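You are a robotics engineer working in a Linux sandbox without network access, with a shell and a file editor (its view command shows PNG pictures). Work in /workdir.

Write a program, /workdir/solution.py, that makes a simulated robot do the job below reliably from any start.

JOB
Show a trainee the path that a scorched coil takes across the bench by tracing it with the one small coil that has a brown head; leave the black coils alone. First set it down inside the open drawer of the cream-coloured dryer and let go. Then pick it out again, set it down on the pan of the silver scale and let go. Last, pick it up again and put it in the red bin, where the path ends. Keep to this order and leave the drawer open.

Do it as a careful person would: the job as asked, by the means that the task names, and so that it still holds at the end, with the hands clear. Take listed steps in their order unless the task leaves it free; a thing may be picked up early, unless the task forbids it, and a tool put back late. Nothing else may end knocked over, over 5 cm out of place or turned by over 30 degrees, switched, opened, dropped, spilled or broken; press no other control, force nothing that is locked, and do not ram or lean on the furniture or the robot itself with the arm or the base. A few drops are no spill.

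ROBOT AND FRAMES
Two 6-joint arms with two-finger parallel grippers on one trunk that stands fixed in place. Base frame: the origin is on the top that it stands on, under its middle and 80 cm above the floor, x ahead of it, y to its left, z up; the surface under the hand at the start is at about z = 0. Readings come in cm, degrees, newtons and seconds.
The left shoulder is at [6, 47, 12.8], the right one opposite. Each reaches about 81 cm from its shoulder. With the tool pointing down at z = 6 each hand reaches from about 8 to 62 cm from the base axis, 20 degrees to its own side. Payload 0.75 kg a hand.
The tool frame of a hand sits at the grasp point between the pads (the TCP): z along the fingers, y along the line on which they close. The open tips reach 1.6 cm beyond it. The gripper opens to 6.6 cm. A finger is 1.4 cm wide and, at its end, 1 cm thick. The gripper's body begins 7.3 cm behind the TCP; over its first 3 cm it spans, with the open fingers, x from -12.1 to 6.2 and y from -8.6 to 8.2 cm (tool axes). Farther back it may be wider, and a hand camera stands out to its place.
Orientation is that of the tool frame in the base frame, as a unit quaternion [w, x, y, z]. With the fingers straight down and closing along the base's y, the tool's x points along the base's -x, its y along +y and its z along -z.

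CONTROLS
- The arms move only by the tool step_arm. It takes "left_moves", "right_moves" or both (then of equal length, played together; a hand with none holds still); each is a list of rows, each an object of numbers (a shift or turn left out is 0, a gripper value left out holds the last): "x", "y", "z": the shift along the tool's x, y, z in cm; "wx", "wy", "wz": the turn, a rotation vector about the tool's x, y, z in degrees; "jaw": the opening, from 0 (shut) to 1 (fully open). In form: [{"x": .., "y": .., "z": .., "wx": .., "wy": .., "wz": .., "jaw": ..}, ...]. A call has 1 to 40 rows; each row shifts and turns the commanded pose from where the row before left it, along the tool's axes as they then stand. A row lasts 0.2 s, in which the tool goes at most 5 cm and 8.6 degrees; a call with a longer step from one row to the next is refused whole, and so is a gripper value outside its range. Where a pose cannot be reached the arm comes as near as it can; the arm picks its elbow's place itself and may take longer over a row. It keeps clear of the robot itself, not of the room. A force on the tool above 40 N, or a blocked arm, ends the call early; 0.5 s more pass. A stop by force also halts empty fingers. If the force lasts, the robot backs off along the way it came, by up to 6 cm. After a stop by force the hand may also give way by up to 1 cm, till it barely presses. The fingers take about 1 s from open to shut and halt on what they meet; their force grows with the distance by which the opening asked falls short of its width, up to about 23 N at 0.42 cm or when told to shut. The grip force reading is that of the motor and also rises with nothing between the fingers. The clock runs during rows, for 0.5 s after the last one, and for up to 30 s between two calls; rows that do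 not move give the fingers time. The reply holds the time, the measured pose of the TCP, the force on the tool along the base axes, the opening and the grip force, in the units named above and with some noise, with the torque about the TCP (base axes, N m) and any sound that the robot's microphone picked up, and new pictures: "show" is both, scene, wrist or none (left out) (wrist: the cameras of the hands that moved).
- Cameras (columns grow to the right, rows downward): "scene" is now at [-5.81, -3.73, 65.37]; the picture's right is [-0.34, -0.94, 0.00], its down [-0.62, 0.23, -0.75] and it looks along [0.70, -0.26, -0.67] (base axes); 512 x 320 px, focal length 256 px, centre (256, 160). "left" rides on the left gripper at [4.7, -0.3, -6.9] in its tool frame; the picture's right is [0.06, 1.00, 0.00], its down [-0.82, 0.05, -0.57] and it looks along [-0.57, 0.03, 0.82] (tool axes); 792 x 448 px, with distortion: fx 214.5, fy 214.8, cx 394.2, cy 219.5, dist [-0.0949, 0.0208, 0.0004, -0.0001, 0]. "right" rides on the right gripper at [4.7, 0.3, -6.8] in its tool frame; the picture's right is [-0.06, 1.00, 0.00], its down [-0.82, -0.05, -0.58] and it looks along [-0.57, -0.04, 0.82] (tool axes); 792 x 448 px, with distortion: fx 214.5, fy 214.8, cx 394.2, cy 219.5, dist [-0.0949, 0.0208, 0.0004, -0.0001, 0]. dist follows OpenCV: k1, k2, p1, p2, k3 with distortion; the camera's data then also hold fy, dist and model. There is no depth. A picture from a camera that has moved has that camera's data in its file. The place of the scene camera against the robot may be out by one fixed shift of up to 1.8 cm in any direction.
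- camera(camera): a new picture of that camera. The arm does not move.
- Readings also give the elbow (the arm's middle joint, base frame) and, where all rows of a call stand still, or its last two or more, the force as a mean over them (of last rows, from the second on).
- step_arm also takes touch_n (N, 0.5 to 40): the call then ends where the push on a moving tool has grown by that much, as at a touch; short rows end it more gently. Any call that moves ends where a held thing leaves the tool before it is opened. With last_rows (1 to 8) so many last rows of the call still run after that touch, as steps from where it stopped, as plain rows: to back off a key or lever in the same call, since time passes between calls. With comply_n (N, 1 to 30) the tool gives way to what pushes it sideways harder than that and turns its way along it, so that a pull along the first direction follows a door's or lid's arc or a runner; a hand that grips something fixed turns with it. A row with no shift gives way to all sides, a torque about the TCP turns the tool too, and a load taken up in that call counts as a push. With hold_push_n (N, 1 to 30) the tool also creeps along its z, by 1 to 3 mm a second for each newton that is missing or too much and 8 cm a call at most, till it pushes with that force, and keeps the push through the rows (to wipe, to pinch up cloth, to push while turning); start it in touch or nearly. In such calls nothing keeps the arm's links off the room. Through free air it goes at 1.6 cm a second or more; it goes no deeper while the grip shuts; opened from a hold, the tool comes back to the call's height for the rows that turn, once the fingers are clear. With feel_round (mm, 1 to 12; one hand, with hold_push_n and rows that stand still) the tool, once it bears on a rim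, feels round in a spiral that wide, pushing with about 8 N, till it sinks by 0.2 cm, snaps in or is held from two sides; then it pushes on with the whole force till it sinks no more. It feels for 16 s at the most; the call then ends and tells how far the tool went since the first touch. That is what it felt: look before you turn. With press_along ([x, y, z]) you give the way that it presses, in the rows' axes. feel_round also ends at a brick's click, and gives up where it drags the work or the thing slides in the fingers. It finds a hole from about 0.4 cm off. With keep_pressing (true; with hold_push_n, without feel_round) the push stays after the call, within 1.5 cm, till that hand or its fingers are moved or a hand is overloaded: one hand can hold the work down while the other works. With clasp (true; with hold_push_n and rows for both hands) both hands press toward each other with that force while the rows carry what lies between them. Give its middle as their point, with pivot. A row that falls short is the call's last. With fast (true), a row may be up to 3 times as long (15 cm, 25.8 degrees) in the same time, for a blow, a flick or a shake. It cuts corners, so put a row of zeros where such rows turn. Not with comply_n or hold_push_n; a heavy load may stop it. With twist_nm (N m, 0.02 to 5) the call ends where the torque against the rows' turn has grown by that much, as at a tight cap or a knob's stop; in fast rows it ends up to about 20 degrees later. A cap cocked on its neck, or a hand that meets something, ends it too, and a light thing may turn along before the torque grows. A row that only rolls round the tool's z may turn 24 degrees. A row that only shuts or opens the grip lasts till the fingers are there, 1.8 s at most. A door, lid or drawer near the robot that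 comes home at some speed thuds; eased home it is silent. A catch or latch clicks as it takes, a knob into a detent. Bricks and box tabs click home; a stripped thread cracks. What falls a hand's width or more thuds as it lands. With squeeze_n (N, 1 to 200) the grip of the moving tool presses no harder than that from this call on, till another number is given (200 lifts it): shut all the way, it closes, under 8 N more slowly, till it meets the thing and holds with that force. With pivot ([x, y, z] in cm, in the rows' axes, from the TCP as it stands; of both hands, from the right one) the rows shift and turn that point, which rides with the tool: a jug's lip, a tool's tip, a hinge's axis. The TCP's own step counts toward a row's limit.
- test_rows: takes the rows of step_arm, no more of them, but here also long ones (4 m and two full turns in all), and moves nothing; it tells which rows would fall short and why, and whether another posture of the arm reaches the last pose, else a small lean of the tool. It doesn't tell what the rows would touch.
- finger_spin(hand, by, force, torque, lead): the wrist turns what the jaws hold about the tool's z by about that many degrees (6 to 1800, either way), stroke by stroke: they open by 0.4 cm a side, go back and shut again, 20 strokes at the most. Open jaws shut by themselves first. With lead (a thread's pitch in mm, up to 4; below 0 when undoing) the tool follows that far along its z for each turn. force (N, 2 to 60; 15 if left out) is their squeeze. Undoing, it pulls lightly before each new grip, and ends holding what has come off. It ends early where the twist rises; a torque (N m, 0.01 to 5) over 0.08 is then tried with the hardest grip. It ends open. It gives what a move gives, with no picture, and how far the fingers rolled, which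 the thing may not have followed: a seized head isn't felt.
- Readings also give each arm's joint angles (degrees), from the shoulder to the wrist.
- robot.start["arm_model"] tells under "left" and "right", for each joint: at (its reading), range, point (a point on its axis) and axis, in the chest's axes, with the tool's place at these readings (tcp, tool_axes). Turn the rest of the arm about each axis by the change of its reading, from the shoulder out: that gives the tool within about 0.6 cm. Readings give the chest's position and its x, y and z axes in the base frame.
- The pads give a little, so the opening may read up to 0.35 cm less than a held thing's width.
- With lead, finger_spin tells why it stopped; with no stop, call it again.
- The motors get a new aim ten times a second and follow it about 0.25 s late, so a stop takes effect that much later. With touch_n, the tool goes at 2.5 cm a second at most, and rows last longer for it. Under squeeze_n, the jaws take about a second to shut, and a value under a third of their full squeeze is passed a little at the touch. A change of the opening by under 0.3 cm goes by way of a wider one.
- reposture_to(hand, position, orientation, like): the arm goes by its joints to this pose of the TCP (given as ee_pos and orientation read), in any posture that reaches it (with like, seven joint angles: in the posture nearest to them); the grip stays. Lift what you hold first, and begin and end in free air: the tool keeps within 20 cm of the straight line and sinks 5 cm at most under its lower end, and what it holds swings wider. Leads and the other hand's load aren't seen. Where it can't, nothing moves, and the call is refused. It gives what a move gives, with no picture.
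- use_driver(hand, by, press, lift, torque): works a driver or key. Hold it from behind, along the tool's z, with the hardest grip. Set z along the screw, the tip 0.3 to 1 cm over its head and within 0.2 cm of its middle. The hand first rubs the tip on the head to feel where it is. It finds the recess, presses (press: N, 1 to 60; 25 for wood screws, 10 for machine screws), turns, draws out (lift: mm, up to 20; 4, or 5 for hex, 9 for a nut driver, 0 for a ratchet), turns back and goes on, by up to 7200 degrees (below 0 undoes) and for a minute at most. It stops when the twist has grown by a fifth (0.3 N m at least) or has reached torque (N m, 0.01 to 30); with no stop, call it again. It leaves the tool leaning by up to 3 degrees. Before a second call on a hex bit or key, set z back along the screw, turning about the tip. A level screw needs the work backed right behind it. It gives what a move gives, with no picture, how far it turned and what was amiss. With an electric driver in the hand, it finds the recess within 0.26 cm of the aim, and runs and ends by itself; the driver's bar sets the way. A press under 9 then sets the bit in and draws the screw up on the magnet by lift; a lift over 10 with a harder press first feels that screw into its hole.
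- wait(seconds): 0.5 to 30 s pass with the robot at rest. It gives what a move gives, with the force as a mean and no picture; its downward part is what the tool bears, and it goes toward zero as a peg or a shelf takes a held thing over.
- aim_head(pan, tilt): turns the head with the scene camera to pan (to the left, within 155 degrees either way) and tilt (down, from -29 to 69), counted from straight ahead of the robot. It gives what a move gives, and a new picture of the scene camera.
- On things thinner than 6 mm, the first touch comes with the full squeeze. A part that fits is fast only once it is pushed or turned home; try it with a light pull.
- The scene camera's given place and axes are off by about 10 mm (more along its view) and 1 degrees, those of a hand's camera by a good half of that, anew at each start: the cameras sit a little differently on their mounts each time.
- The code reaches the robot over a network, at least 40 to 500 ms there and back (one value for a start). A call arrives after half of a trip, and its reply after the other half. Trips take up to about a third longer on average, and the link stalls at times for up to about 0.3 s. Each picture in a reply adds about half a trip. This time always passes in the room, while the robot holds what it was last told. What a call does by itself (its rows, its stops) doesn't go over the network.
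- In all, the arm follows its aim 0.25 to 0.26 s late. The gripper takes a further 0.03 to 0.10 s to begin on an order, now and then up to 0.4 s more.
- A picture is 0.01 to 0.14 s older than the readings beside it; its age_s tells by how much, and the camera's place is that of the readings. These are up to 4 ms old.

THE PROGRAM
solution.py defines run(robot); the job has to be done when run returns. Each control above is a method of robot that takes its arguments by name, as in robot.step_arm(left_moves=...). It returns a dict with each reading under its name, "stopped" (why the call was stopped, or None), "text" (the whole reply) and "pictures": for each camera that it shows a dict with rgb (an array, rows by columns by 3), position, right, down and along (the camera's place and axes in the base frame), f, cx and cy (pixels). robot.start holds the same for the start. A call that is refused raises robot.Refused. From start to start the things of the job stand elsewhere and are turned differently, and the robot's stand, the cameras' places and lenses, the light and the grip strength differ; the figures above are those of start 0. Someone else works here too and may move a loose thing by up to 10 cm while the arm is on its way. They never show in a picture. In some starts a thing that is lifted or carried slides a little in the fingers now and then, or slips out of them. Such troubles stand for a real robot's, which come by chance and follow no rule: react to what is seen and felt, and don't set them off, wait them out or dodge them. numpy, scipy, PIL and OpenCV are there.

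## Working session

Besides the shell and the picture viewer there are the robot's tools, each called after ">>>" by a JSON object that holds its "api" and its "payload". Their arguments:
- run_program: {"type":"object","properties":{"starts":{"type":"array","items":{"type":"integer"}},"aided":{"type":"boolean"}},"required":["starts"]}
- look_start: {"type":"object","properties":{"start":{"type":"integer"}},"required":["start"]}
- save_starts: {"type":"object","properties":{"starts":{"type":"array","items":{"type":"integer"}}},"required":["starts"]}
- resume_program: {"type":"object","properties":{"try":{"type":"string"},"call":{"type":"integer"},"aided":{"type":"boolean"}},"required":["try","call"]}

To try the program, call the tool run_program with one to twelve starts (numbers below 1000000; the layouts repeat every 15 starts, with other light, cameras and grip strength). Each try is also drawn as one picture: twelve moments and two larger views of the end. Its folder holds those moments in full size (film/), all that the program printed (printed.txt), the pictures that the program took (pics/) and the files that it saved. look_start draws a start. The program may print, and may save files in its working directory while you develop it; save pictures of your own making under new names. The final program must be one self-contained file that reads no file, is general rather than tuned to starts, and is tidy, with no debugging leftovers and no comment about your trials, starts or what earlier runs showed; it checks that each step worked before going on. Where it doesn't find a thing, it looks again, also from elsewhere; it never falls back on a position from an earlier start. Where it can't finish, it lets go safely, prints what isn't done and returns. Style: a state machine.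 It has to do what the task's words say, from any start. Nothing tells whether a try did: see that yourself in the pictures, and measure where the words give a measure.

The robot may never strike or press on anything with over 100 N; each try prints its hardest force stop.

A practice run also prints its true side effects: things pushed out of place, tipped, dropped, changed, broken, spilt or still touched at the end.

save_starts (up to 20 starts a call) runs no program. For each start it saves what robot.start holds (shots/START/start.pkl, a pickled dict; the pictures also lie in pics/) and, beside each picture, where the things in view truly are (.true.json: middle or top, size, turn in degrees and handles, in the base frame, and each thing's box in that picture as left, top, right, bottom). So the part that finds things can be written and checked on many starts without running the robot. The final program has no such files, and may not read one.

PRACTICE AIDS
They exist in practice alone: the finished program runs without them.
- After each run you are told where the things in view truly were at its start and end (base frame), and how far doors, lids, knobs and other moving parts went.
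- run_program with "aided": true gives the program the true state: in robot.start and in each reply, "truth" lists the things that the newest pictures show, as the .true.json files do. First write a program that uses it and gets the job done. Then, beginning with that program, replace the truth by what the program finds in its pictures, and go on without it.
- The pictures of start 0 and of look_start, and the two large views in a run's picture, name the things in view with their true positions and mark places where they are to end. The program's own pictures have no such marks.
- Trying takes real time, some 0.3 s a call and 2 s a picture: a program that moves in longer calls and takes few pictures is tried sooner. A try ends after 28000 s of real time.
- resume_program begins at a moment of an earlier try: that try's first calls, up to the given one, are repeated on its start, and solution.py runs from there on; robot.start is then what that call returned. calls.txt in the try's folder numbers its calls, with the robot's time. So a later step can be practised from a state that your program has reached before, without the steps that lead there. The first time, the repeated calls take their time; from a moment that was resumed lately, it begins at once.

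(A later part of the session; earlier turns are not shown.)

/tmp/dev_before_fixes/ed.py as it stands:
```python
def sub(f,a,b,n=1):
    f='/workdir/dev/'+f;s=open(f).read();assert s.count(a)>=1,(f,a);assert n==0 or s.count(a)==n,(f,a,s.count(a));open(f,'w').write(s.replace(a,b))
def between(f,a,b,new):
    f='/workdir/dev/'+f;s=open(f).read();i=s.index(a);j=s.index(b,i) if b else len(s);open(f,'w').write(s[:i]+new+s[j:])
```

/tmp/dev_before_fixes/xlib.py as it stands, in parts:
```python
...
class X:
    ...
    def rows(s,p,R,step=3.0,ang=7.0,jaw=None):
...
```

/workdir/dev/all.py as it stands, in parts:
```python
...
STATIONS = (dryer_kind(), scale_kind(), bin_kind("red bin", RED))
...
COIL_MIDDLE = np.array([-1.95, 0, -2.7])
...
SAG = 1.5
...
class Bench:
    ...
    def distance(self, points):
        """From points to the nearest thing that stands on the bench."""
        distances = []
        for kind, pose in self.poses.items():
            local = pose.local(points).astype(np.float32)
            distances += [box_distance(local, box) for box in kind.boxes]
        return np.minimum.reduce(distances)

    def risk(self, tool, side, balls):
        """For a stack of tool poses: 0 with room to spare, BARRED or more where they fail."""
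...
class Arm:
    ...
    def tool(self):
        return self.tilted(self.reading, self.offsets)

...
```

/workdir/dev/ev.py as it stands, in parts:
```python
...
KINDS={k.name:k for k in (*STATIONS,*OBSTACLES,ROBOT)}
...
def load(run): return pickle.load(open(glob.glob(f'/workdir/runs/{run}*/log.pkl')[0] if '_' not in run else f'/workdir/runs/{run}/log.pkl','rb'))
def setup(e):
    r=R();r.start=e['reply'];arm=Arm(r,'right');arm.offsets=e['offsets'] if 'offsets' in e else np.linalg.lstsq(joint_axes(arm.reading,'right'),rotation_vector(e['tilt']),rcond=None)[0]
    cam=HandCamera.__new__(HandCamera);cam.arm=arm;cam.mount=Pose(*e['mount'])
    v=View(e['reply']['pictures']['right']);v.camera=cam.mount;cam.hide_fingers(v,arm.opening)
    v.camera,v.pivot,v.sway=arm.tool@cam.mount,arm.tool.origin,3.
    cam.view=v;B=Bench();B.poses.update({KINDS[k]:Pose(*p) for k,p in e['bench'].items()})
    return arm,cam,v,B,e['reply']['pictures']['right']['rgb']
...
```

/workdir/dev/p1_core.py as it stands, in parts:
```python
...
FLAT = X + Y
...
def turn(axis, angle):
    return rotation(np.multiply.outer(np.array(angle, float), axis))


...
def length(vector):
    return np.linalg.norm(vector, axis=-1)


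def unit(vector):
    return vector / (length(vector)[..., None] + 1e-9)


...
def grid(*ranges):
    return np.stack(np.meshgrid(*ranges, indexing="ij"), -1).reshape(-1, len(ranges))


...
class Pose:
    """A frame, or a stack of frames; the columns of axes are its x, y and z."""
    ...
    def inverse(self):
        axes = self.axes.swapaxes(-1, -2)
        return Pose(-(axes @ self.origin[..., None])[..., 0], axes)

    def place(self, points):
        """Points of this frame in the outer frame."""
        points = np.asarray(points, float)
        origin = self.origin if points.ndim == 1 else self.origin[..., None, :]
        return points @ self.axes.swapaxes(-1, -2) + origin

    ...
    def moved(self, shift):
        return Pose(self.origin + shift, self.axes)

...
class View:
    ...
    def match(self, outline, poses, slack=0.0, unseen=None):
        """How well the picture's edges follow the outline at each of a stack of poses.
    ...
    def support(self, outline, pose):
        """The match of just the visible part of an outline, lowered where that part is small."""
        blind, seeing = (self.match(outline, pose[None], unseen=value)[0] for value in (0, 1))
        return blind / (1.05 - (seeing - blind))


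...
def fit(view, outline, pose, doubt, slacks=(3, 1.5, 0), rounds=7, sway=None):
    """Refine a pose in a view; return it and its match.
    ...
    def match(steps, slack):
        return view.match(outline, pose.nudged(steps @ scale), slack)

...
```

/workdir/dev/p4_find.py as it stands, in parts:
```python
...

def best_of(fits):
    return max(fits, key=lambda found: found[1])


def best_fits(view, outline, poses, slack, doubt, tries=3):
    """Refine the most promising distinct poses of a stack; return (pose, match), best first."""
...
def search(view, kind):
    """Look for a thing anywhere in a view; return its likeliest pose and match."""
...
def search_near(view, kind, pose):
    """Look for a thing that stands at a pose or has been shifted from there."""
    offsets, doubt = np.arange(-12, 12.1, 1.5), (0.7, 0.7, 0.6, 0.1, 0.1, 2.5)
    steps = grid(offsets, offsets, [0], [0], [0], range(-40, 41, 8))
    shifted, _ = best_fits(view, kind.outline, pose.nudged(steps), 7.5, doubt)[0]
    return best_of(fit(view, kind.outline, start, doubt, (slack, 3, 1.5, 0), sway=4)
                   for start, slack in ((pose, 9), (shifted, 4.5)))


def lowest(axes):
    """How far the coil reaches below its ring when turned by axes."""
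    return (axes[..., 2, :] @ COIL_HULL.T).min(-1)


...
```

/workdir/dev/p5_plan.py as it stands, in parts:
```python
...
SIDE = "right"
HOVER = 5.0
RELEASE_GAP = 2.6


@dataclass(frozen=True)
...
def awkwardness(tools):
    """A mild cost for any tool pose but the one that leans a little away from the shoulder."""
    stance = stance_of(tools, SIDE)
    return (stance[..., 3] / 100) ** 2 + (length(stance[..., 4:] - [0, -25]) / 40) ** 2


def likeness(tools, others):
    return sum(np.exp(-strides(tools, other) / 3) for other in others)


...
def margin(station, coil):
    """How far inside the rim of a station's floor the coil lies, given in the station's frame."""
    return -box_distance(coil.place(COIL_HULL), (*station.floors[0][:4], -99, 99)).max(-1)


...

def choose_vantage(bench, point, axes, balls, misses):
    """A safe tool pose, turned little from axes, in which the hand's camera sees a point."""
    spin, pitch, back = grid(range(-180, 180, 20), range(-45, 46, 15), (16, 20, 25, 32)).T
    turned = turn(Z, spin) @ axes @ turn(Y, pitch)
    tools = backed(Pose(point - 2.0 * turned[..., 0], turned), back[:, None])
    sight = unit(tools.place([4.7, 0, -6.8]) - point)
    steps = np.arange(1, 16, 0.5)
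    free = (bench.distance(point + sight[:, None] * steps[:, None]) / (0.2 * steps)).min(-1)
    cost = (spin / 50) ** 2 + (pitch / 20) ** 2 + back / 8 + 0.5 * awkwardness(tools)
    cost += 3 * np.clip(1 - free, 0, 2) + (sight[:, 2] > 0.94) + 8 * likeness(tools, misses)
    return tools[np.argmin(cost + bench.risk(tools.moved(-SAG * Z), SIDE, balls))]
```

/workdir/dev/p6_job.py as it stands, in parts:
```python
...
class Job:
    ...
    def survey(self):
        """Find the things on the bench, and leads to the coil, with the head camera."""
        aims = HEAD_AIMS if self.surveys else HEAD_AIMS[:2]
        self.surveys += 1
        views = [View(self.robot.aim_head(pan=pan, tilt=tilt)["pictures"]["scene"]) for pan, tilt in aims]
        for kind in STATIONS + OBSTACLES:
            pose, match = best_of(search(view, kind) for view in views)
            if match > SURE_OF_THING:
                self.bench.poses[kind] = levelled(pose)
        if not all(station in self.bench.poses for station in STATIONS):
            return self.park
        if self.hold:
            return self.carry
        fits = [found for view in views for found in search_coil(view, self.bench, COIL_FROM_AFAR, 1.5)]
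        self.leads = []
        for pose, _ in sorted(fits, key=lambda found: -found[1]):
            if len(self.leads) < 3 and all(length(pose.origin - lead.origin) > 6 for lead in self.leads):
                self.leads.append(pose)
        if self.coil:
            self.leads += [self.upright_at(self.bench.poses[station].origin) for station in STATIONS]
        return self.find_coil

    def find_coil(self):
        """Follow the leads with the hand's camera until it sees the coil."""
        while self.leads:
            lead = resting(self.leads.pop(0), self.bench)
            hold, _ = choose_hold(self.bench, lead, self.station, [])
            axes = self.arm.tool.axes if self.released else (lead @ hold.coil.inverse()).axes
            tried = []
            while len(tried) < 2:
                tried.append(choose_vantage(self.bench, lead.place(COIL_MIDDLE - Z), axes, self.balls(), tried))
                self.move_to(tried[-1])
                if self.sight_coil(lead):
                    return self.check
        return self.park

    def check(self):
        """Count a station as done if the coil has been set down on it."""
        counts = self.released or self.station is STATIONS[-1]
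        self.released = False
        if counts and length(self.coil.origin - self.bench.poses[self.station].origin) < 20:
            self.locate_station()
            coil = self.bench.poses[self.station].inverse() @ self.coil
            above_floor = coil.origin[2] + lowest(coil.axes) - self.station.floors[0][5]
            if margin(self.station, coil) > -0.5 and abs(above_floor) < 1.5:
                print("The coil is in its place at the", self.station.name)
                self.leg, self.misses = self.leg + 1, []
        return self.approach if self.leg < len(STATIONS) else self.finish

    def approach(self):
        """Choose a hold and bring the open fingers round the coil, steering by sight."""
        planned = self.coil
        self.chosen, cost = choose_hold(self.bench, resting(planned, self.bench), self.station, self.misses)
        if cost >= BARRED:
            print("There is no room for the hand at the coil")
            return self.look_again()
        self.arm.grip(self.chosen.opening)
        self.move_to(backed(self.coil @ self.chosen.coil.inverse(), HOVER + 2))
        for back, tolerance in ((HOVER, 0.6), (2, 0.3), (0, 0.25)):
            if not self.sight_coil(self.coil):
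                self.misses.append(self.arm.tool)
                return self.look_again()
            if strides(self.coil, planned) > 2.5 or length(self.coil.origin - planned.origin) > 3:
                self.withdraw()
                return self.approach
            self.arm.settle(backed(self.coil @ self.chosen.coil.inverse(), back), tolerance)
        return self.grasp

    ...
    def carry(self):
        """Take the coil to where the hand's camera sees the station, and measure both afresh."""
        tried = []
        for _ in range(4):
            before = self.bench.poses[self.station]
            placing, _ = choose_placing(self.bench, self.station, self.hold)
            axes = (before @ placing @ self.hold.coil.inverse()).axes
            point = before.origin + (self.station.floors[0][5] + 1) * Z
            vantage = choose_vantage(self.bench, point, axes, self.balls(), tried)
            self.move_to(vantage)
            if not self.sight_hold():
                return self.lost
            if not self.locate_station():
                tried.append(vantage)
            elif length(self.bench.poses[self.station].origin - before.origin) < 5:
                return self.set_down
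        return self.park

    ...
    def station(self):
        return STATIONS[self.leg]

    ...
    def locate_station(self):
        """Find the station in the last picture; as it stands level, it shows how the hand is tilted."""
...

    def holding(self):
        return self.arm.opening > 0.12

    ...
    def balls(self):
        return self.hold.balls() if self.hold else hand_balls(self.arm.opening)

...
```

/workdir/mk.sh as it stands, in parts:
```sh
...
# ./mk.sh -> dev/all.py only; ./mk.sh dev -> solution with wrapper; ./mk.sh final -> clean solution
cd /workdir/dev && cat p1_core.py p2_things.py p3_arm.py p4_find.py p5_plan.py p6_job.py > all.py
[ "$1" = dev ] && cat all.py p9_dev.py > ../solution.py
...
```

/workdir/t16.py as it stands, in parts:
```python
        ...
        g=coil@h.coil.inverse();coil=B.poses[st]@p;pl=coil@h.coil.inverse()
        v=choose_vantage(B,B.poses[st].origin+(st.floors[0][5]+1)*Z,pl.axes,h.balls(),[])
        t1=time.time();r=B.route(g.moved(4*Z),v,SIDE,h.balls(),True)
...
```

```bash
cd /workdir && cat > t27.py <<'E'
import sys,time;sys.path.insert(0,'dev')
from ev import *
rng=np.random.default_rng(int(sys.argv[1]));res=[]
for s in map(int,sys.argv[1:]):
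    L=load(f'009_start{s}');n=0
    for i,e in enumerate(L['events']):
        if e['what'] not in('locate','refit') or n>9: continue
        n+=1
        arm,cam,v,B,rgb=setup(e);k=KINDS[e['station']];p0=B.poses[k];ref=Pose(*e['fit'][:2])
        near=length((p0.origin-arm.tool.origin)*FLAT)<16
        if not near: continue
        a=rng.uniform(0,6.28);d=np.array([np.cos(a),np.sin(a),0])
        for j,q in enumerate([p0.moved(9*d),Pose(p0.origin+20*d,turn(Z,70)@p0.axes),Pose(p0.origin-5*d,turn(Z,90)@p0.axes),Pose(p0.origin-20*d,p0.axes)]):
            p,m=search_near(v,k,q);res.append((s,i,j,k.name,p.origin,p.axes,length(p.origin-ref.origin)<2.5 and abs(p.axes[:,0]@ref.axes[:,0])>.98))
pickle.dump(res,open(f'/tmp/ff{sys.argv[1]}.pkl','wb'))
E
python t27.py 0 1 2 3 & python t27.py 4 5 9 10; wait
cat > t28.py <<'E'
import sys,time;sys.path.insert(0,'dev')
from ev import *
res=pickle.load(open('/tmp/ff0.pkl','rb'))+pickle.load(open('/tmp/ff4.pkl','rb'))
Ls={};rows=[];last=None
for s,i,j,name,o,a,ok in res:
    if s not in Ls: Ls={s:load(f'009_start{s}')}
    if last!=(s,i): arm,cam,v,B,rgb=setup(Ls[s]['events'][i]);last=(s,i)
    k=KINDS[name];p=Pose(o,a)
    b,se=(v.match(k.outline,p[None],unseen=u)[0] for u in(0,1))
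    parts=[]
    rows.append((name[:3],ok,j,b,se-b,v.support(k.outline,p),s,i))
np.set_printoptions(precision=2)
for n in('dry','sca','red'):
    for ok in(True,False):
        r=sorted([x for x in rows if x[0]==n and x[1]==ok and (x[2]==0 or not ok)],key=lambda x:-x[3])
        if not ok: r=r[:16]
        print(n,ok,len(r),' '.join(f'{x[3]:.2f}/{x[4]:.2f}' for x in r))
    print('missed true search',[(x[6],x[7]) for x in rows if x[0]==n and x[2]==0 and not x[1]])
E
python t28.py
```

```text
dry True 24 0.34/0.50 0.34/0.50 0.33/0.51 0.32/0.48 0.31/0.54 0.30/0.57 0.29/0.49 0.27/0.62 0.26/0.57 0.24/0.57 0.23/0.61 0.23/0.67 0.22/0.67 0.22/0.64 0.21/0.66 0.19/0.67 0.18/0.66 0.17/0.73 0.16/0.78 0.15/0.77 0.15/0.73 0.15/0.77 0.14/0.77 0.12/0.78
dry False 16 0.31/0.41 0.26/0.56 0.23/0.52 0.22/0.40 0.21/0.35 0.20/0.61 0.20/0.73 0.20/0.41 0.19/0.64 0.18/0.49 0.17/0.74 0.17/0.44 0.17/0.66 0.16/0.71 0.16/0.72 0.16/0.72
missed true search []
sca True 24 0.37/0.39 0.36/0.30 0.35/0.29 0.35/0.42 0.31/0.51 0.31/0.42 0.30/0.46 0.29/0.43 0.29/0.46 0.29/0.60 0.28/0.51 0.25/0.58 0.25/0.58 0.23/0.54 0.23/0.60 0.22/0.56 0.22/0.64 0.21/0.61 0.21/0.67 0.21/0.67 0.21/0.61 0.21/0.70 0.20/0.65 0.19/0.55
sca False 16 0.42/0.00 0.27/0.54 0.26/0.51 0.25/0.53 0.25/0.32 0.23/0.49 0.22/0.22 0.22/0.22 0.22/0.35 0.21/0.59 0.19/0.61 0.19/0.61 0.19/0.59 0.18/0.61 0.18/0.61 0.17/0.12
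missed true search []
red True 18 0.73/0.07 0.71/0.00 0.70/0.04 0.70/0.08 0.68/0.00 0.67/0.06 0.65/0.11 0.64/0.14 0.63/0.03 0.61/0.17 0.61/0.15 0.60/0.17 0.59/0.13 0.57/0.10 0.55/0.28 0.53/0.29 0.49/0.35 0.43/0.18
red False 16 0.48/0.00 0.40/0.00 0.37/0.17 0.37/0.08 0.35/0.28 0.35/0.28 0.34/0.20 0.33/0.00 0.33/0.21 0.33/0.09 0.32/0.34 0.31/0.00 0.31/0.20 0.30/0.37 0.30/0.17 0.26/0.44
missed true search []
```

```bash
cd /workdir && PYTHONPATH=dev python - <<'E'
from ed import *
between('p5_plan.py','def choose_vantage(',None,'''def choose_vantage(bench, point, distance, axes, balls, misses):
    """A safe tool pose, turned little from axes, in which the hand's camera sees a point.

    The point is to lie about that distance from the camera, in the part of the picture
    that the fingers leave free.
    """
    spin, pitch, away = grid(range(-180, 180, 20), range(-45, 46, 15), (23, 28, 33, 40)).T
    turned = turn(Z, spin) @ axes @ turn(Y, pitch)
    sight = turned @ -CLEAR_SIGHT
    tools = Pose(point + away[:, None] * sight - turned @ HAND_CAMERA, turned)
    steps = np.arange(1, 16, 0.5)
    free = (bench.distance(point + sight[:, None] * steps[:, None]) / (0.2 * steps)).min(-1)
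    cost = (spin / 50) ** 2 + (pitch / 20) ** 2 + np.abs(away - distance) / 8 + 0.5 * awkwardness(tools)
    cost += 3 * np.clip(1 - free, 0, 2) + (sight[:, 2] > 0.94) + 8 * likeness(tools, misses)
    return tools[np.argmin(cost + bench.risk(tools.moved(-SAG * Z), SIDE, balls))]
''')
sub('p5_plan.py','RELEASE_GAP = 2.6\n','RELEASE_GAP = 2.6\nHAND_CAMERA, CLEAR_SIGHT = np.array([4.7, 0, -6.8]), unit(Z - 0.15 * X)\n')
sub('p6_job.py','''                tried.append(choose_vantage(self.bench, lead.place(COIL_MIDDLE - Z), axes, self.balls(), tried))''',
'''                tried.append(choose_vantage(self.bench, lead.place(COIL_MIDDLE), 23, axes, self.balls(), tried))''')
sub('p6_job.py','''            point = before.origin + (self.station.floors[0][5] + 1) * Z
            vantage = choose_vantage(self.bench, point, axes, self.balls(), tried)
''','''            x0, x1, *_, top = self.station.boxes[0]
            point = before.place([(x0 + x1) / 2, 0, top + 1])
            vantage = choose_vantage(self.bench, point, 28, axes, self.balls(), tried)
''')
sub('p4_find.py','''    return best_of(fit(view, kind.outline, start, doubt, (slack, 3, 1.5, 0), sway=4)
                   for start, slack in ((pose, 9), (shifted, 4.5)))
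''','''    fits = [fit(view, kind.outline, start, doubt, (slack, 3, 1.5, 0), sway=4)
            for start, slack in ((pose, 9), (shifted, 4.5))]
    return max(fits, key=lambda found: found[1] - 0.003 * length(found[0].origin - pose.origin))
''')
sub('p4_find.py','''def best_of(fits):
    return max(fits, key=lambda found: found[1])


''','')
sub('p6_job.py','best_of(search(view, kind) for view in views)','max((search(view, kind) for view in views), key=lambda found: found[1])')
between('p6_job.py','    def check(self):','    def approach(self):','''    def check(self):
        """Count a station as done if the coil has been set down on it."""
        released, self.released = self.released, False
        if (released or self.station is STATIONS[-1]) and self.on_station():
            print("The coil is in its place at the", self.station.name)
            self.leg, self.misses = self.leg + 1, []
        elif released:
            print("The coil has missed the", self.station.name)
            return self.park
        return self.approach if self.leg < len(STATIONS) else self.finish

''')
sub('p6_job.py','''    def holding(self):''','''    def on_station(self):
        if length((self.coil.origin - self.bench.poses[self.station].origin) * FLAT) > 15:
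            return False
        self.locate_station()
        coil = self.bench.poses[self.station].inverse() @ self.coil
        above_floor = coil.origin[2] + lowest(coil.axes) - self.station.floors[0][5]
        return margin(self.station, coil) > -0.5 and abs(above_floor) < 1.5

    def holding(self):''')
sub('../t16.py','(st.floors[0][5]+1)*Z,pl.axes','(st.floors[0][5]+1)*Z,28,pl.axes')
E
./mk.sh dev; python t16.py
```

```text
0 dryer 0.6 3.8 0.8 [ 49.  36.   6. -66. -14.  -6.] -> 0.1 [ -0.  29.   9.   0.   0. -15.] van [ -5.  24.  24.   5.   1. -15.] top 24.0 [36. 24.] 3.3 0.5
0 scale 0.6 3.8 0.0 [ -0.  29.   9.   0.   0. -25.] -> 0.0 [ 23.  59.   8.  -8.  -4. -25.] van [ 23.  50.  22.  -8.  -3. -25.] top 25.0 [30. 30.] 2.9 0.4
0 red b 0.6 3.8 0.0 [ 23.  59.   8.  -8.  -4. -25.] -> 0.0 [ 51.  62.   7.   6.   3. -25.] van [ 48.  54.  21.   9.   4. -25.] top 21.0 [59. 54.] 3.3 0.5
1 dryer 0.6 3.8 0.7 [100.  18.   6.  56.  12.  -8.] -> 0.1 [ -8.  29.   9.  -7.  -2. -15.] van [ -2.  24.  24. -13.  -3. -15.] top 24.0 [18. 24.] 3.2 0.4
1 scale 0.6 3.8 0.0 [ -8.  28.   9.  -7.  -3. -25.] -> 0.0 [ 35.  34.   8.  -5.  -2. -25.] van [ 41.  27.  22. -11.  -5. -25.] top 22.0 [28. 27.] 2.7 0.4
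1 red b 0.6 3.8 0.0 [ 35.  34.   8.  -5.  -2. -25.] -> 0.0 [ 65.  42.   7.  -7.  -3. -25.] van [ 69.  35.  21. -11.  -5. -25.] top 21.0 [34. 35.] 2.8 0.3
2 dryer 0.6 3.8 0.8 [105.  18.   6.  64.  14.  -6.] -> 0.1 [ -8.  29.   9.  -7.  -2. -15.] van [ -2.  24.  24. -13.  -3. -15.] top 24.0 [18. 24.] 2.8 0.4
2 scale 0.6 3.8 0.0 [ -8.  28.   9.  -7.  -3. -25.] -> 0.0 [ 31.  39.   8.  -1.  -0. -25.] van [ 34.  31.  22.  -4.  -2. -25.] top 22.0 [28. 31.] 2.3 0.3
2 red b 0.6 3.8 0.0 [ 31.  39.   8.  -1.  -0. -25.] -> 0.0 [ 74.  35.   7.   1.   0. -25.] van [ 78.  27.  21.  -3.  -1. -25.] top 21.0 [39. 27.] 2.5 0.3
3 dryer 0.6 3.8 0.6 [ 45.  43.   6. -55. -16. -12.] -> 0.0 [ -0.  29.   9.   0.   0. -20.] van [ -5.  22.  24.   5.   2. -20.] top 24.0 [22. 22.] 2.7 0.4
3 scale 0.6 3.8 0.0 [ -0.  29.   9.   0.   0. -20.] -> 0.0 [ 25.  55.   8.   5.   2. -20.] van [ 22.  49.  23.   8.   3. -20.] top 29.0 [29. 49.] 2.8 0.4
3 red b 0.6 3.8 0.2 [ 25.  55.   8.   5.   3. -30.] -> 1.0 [ 52.  65.   7.   9.   5. -30.] van [ 49.  58.  20.  12.   6. -29.] top 20.0 [55. 58.] 3.3 0.3
4 dryer 0.6 3.8 0.4 [ 89.  32.   6. -47. -15. -14.] -> 0.0 [ 28.  31.   9.   2.   1. -20.] van [ 23.  25.  24.   7.   3. -20.] top 24.0 [22. 22.] 2.7 0.4
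4 scale 0.6 3.8 0.0 [ 28.  31.   9.   2.   1. -25.] -> 0.0 [ 56.  45.   8.   4.   2. -25.] van [ 52.  37.  22.   8.   4. -25.] top 22.0 [31. 37.] 2.6 0.4
4 red b 0.6 3.8 0.0 [ 56.  45.   8.   4.   2. -30.] -> 0.4 [ 89.  63.   7.  24.  12. -27.] van [ 83.  55.  20.  30.  15. -26.] top 20.0 [45. 55.] 2.8 0.4
5 dryer 0.6 3.8 1.2 [ 39.  21.   6. -83. -15.  -2.] -> 0.1 [-10.  30.   9.  -5.  -1. -15.] van [-13.  25.  24.  -2.  -0. -15.] top 24.0 [21. 25.] 2.9 0.3
5 scale 0.6 3.8 0.0 [-10.  30.   9.  -5.  -2. -25.] -> 0.0 [ 39.  44.   8.   6.   3. -25.] van [ 34.  36.  22.  11.   5. -25.] top 22.0 [30. 30.] 2.9 0.3
5 red b 0.6 3.8 0.0 [ 39.  44.   8.   6.   3. -25.] -> 0.0 [ 76.  47.   7.   6.   3. -25.] van [ 72.  40.  21.  10.   4. -25.] top 21.0 [44. 40.] 2.9 0.3
6 dryer 0.6 3.8 0.7 [44. 21.  6. 39.  3. -4.] -> 0.3 [ -7.  28.   9. -23.  -2.  -5.] van [  3.  23.  24. -33. -11. -17.] top 24.0 [21. 23.] 2.9 0.4
6 scale 0.6 3.8 0.1 [ -7.  28.   9. -23.  -8. -18.] -> 0.3 [ 22.  54.   8. -37. -12. -16.] van [ 28.  50.  23. -43. -14. -15.] top 23.0 [30. 30.] 2.9 0.3
6 red b 0.6 3.8 0.3 [ 22.  54.   8. -37. -15. -20.] -> 0.0 [ 39.  63.   7.   2.   1. -25.] van [ 41.  55.  21.   0.   0. -25.] top 21.0 [54. 55.] 2.2 0.3
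7 dryer 0.6 3.8 0.2 [ 91.  25.   6. -31. -10. -17.] -> 0.0 [ -0.  29.   9.   0.   0. -20.] van [ -5.  22.  24.   5.   2. -20.] top 24.0 [22. 22.] 2.3 0.3
7 scale 0.6 3.8 0.0 [ -0.  29.   9.   0.   0. -25.] -> 0.0 [ 42.  46.   8.   3.   1. -25.] van [ 38.  38.  22.   7.   3. -25.] top 22.0 [29. 38.] 2.4 0.4
7 red b 0.6 3.8 0.0 [ 42.  46.   8.   3.   1. -25.] -> 0.4 [ 59.  56.   7.  32.  13. -21.] van [ 53.  51.  21.  38.  16. -20.] top 21.0 [46. 51.] 2.7 0.3
8 dryer 0.6 3.8 1.3 [ 81.  27.   6. -88. -15.  -0.] -> 0.1 [ -0.  29.   9.   0.   0. -15.] van [ -5.  24.  24.   5.   1. -15.] top 24.0 [22. 22.] 3.2 0.3
8 scale 0.6 3.8 0.0 [ -0.  29.   9.   0.   0. -25.] -> 0.0 [ 36.  39.   8.  -6.  -3. -25.] van [ 34.  31.  22.  -4.  -2. -25.] top 22.0 [29. 31.] 2.7 0.4
8 red b 0.6 3.8 0.0 [ 36.  39.   8.  -6.  -3. -25.] -> 0.6 [ 75.  54.   7. -26. -11. -22.] van [ 77.  46.  21. -28. -12. -22.] top 21.0 [39. 46.] 3.6 0.3
9 dryer 0.6 3.8 0.8 [ 38.  32.   6. -69. -14.  -5.] -> 0.1 [ -8.  29.   9.  -7.  -2. -15.] van [ -2.  24.  24. -13.  -3. -15.] top 24.0 [32. 24.] 3.0 0.3
9 scale 0.6 3.8 0.0 [ -8.  28.   9.  -7.  -3. -20.] -> 0.3 [ 21.  56.   8. -36. -12. -16.] van [ 26.  53.  23. -41. -13. -15.] top 23.0 [30. 30.] 2.7 0.4
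9 red b 0.6 3.8 0.7 [ 21.  56.   8. -36. -26. -37.] -> 0.5 [ 43.  71.   6.  -5.  -4. -45.] van [ 46.  62.  20.  -8.  -4. -30.] top 20.0 [56. 62.] 3.1 0.4
10 dryer 0.6 3.8 1.6 [ 87.  39.   6. -51. -31. -25.] -> 0.4 [ 20.  32.   9.  25.  17. -36.] van [ 11.  20.  20.  34.  22. -33.] top 23.0 [22. 22.] 2.8 0.4
10 scale 0.6 3.8 0.1 [ 21.  32.   9.  24.  10. -23.] -> 0.0 [ 59.  41.   8.   1.   0. -25.] van [ 63.  33.  22.  -3.  -1. -25.] top 22.0 [32. 33.] 3.0 0.4
10 red b 0.6 3.8 0.0 [ 59.  41.   8.   1.   0. -25.] -> 0.0 [ 82.  60.   7.  -6.  -3. -25.] van [ 82.  53.  21.  14.   6. -24.] top 21.0 [41. 53.] 2.8 0.4
11 dryer 0.6 3.8 0.8 [ 30.  24.   6. -15.  -3. -10.] -> 0.1 [-17.  30.   9.   2.   0. -10.] van [-13.  22.  23.  -2.  -1. -25.] top 23.0 [24. 22.] 2.9 0.4
11 scale 0.6 3.8 0.0 [-17.  30.   9.   2.   1. -20.] -> 0.3 [ 20.  44.   8. -35. -11. -16.] van [ 27.  40.  23. -42. -13. -15.] top 23.0 [30. 30.] 2.9 0.5
11 red b 0.6 3.8 0.3 [ 20.  44.   8. -35. -11. -16.] -> 0.1 [ 46.  60.   7. -22.  -8. -18.] van [ 51.  55.  21. -27.  -9. -18.] top 21.0 [44. 55.] 2.7 0.3
12 dryer 0.6 3.8 2.6 [  81.   14.    6. -108.  -24.    8.] -> 0.0 [ -8.  29.   9.   8.   3. -25.] van [ -6.  21.  23.   6.   2. -25.] top 23.0 [14. 21.] 2.7 0.4
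12 scale 0.6 3.8 0.0 [ -8.  29.   9.   8.   3. -25.] -> 0.0 [ 42.  30.   8.   3.   1. -25.] van [ 46.  22.  22.  -1.  -0. -25.] top 22.0 [29. 22.] 2.4 0.4
12 red b 0.6 3.8 0.0 [ 42.  30.   8.   3.   1. -20.] -> 0.5 [ 78.  53.   7.  37.  12. -16.] van [ 75.  47.  21.  40.  13. -15.] top 21.0 [30. 47.] 3.0 0.4
13 dryer 0.6 3.8 0.1 [ 79.  18.   6.  -3.  -1. -15.] -> 0.1 [ -0.  29.   9.   0.   0. -15.] van [ -5.  24.  24.   5.   1. -15.] top 24.0 [18. 24.] 2.9 0.4
13 scale 0.6 3.8 0.0 [ -0.  29.   9.   0.   0. -25.] -> 0.0 [ 43.  33.   8.   2.   1. -25.] van [ 38.  25.  22.   7.   3. -25.] top 22.0 [29. 25.] 2.7 0.3
13 red b 0.6 3.8 0.0 [ 43.  33.   8.   2.   1. -25.] -> 0.3 [ 68.  45.   7. -35. -15. -20.] van [ 73.  37.  21. -40. -16. -19.] top 21.0 [33. 37.] 2.2 0.3
```

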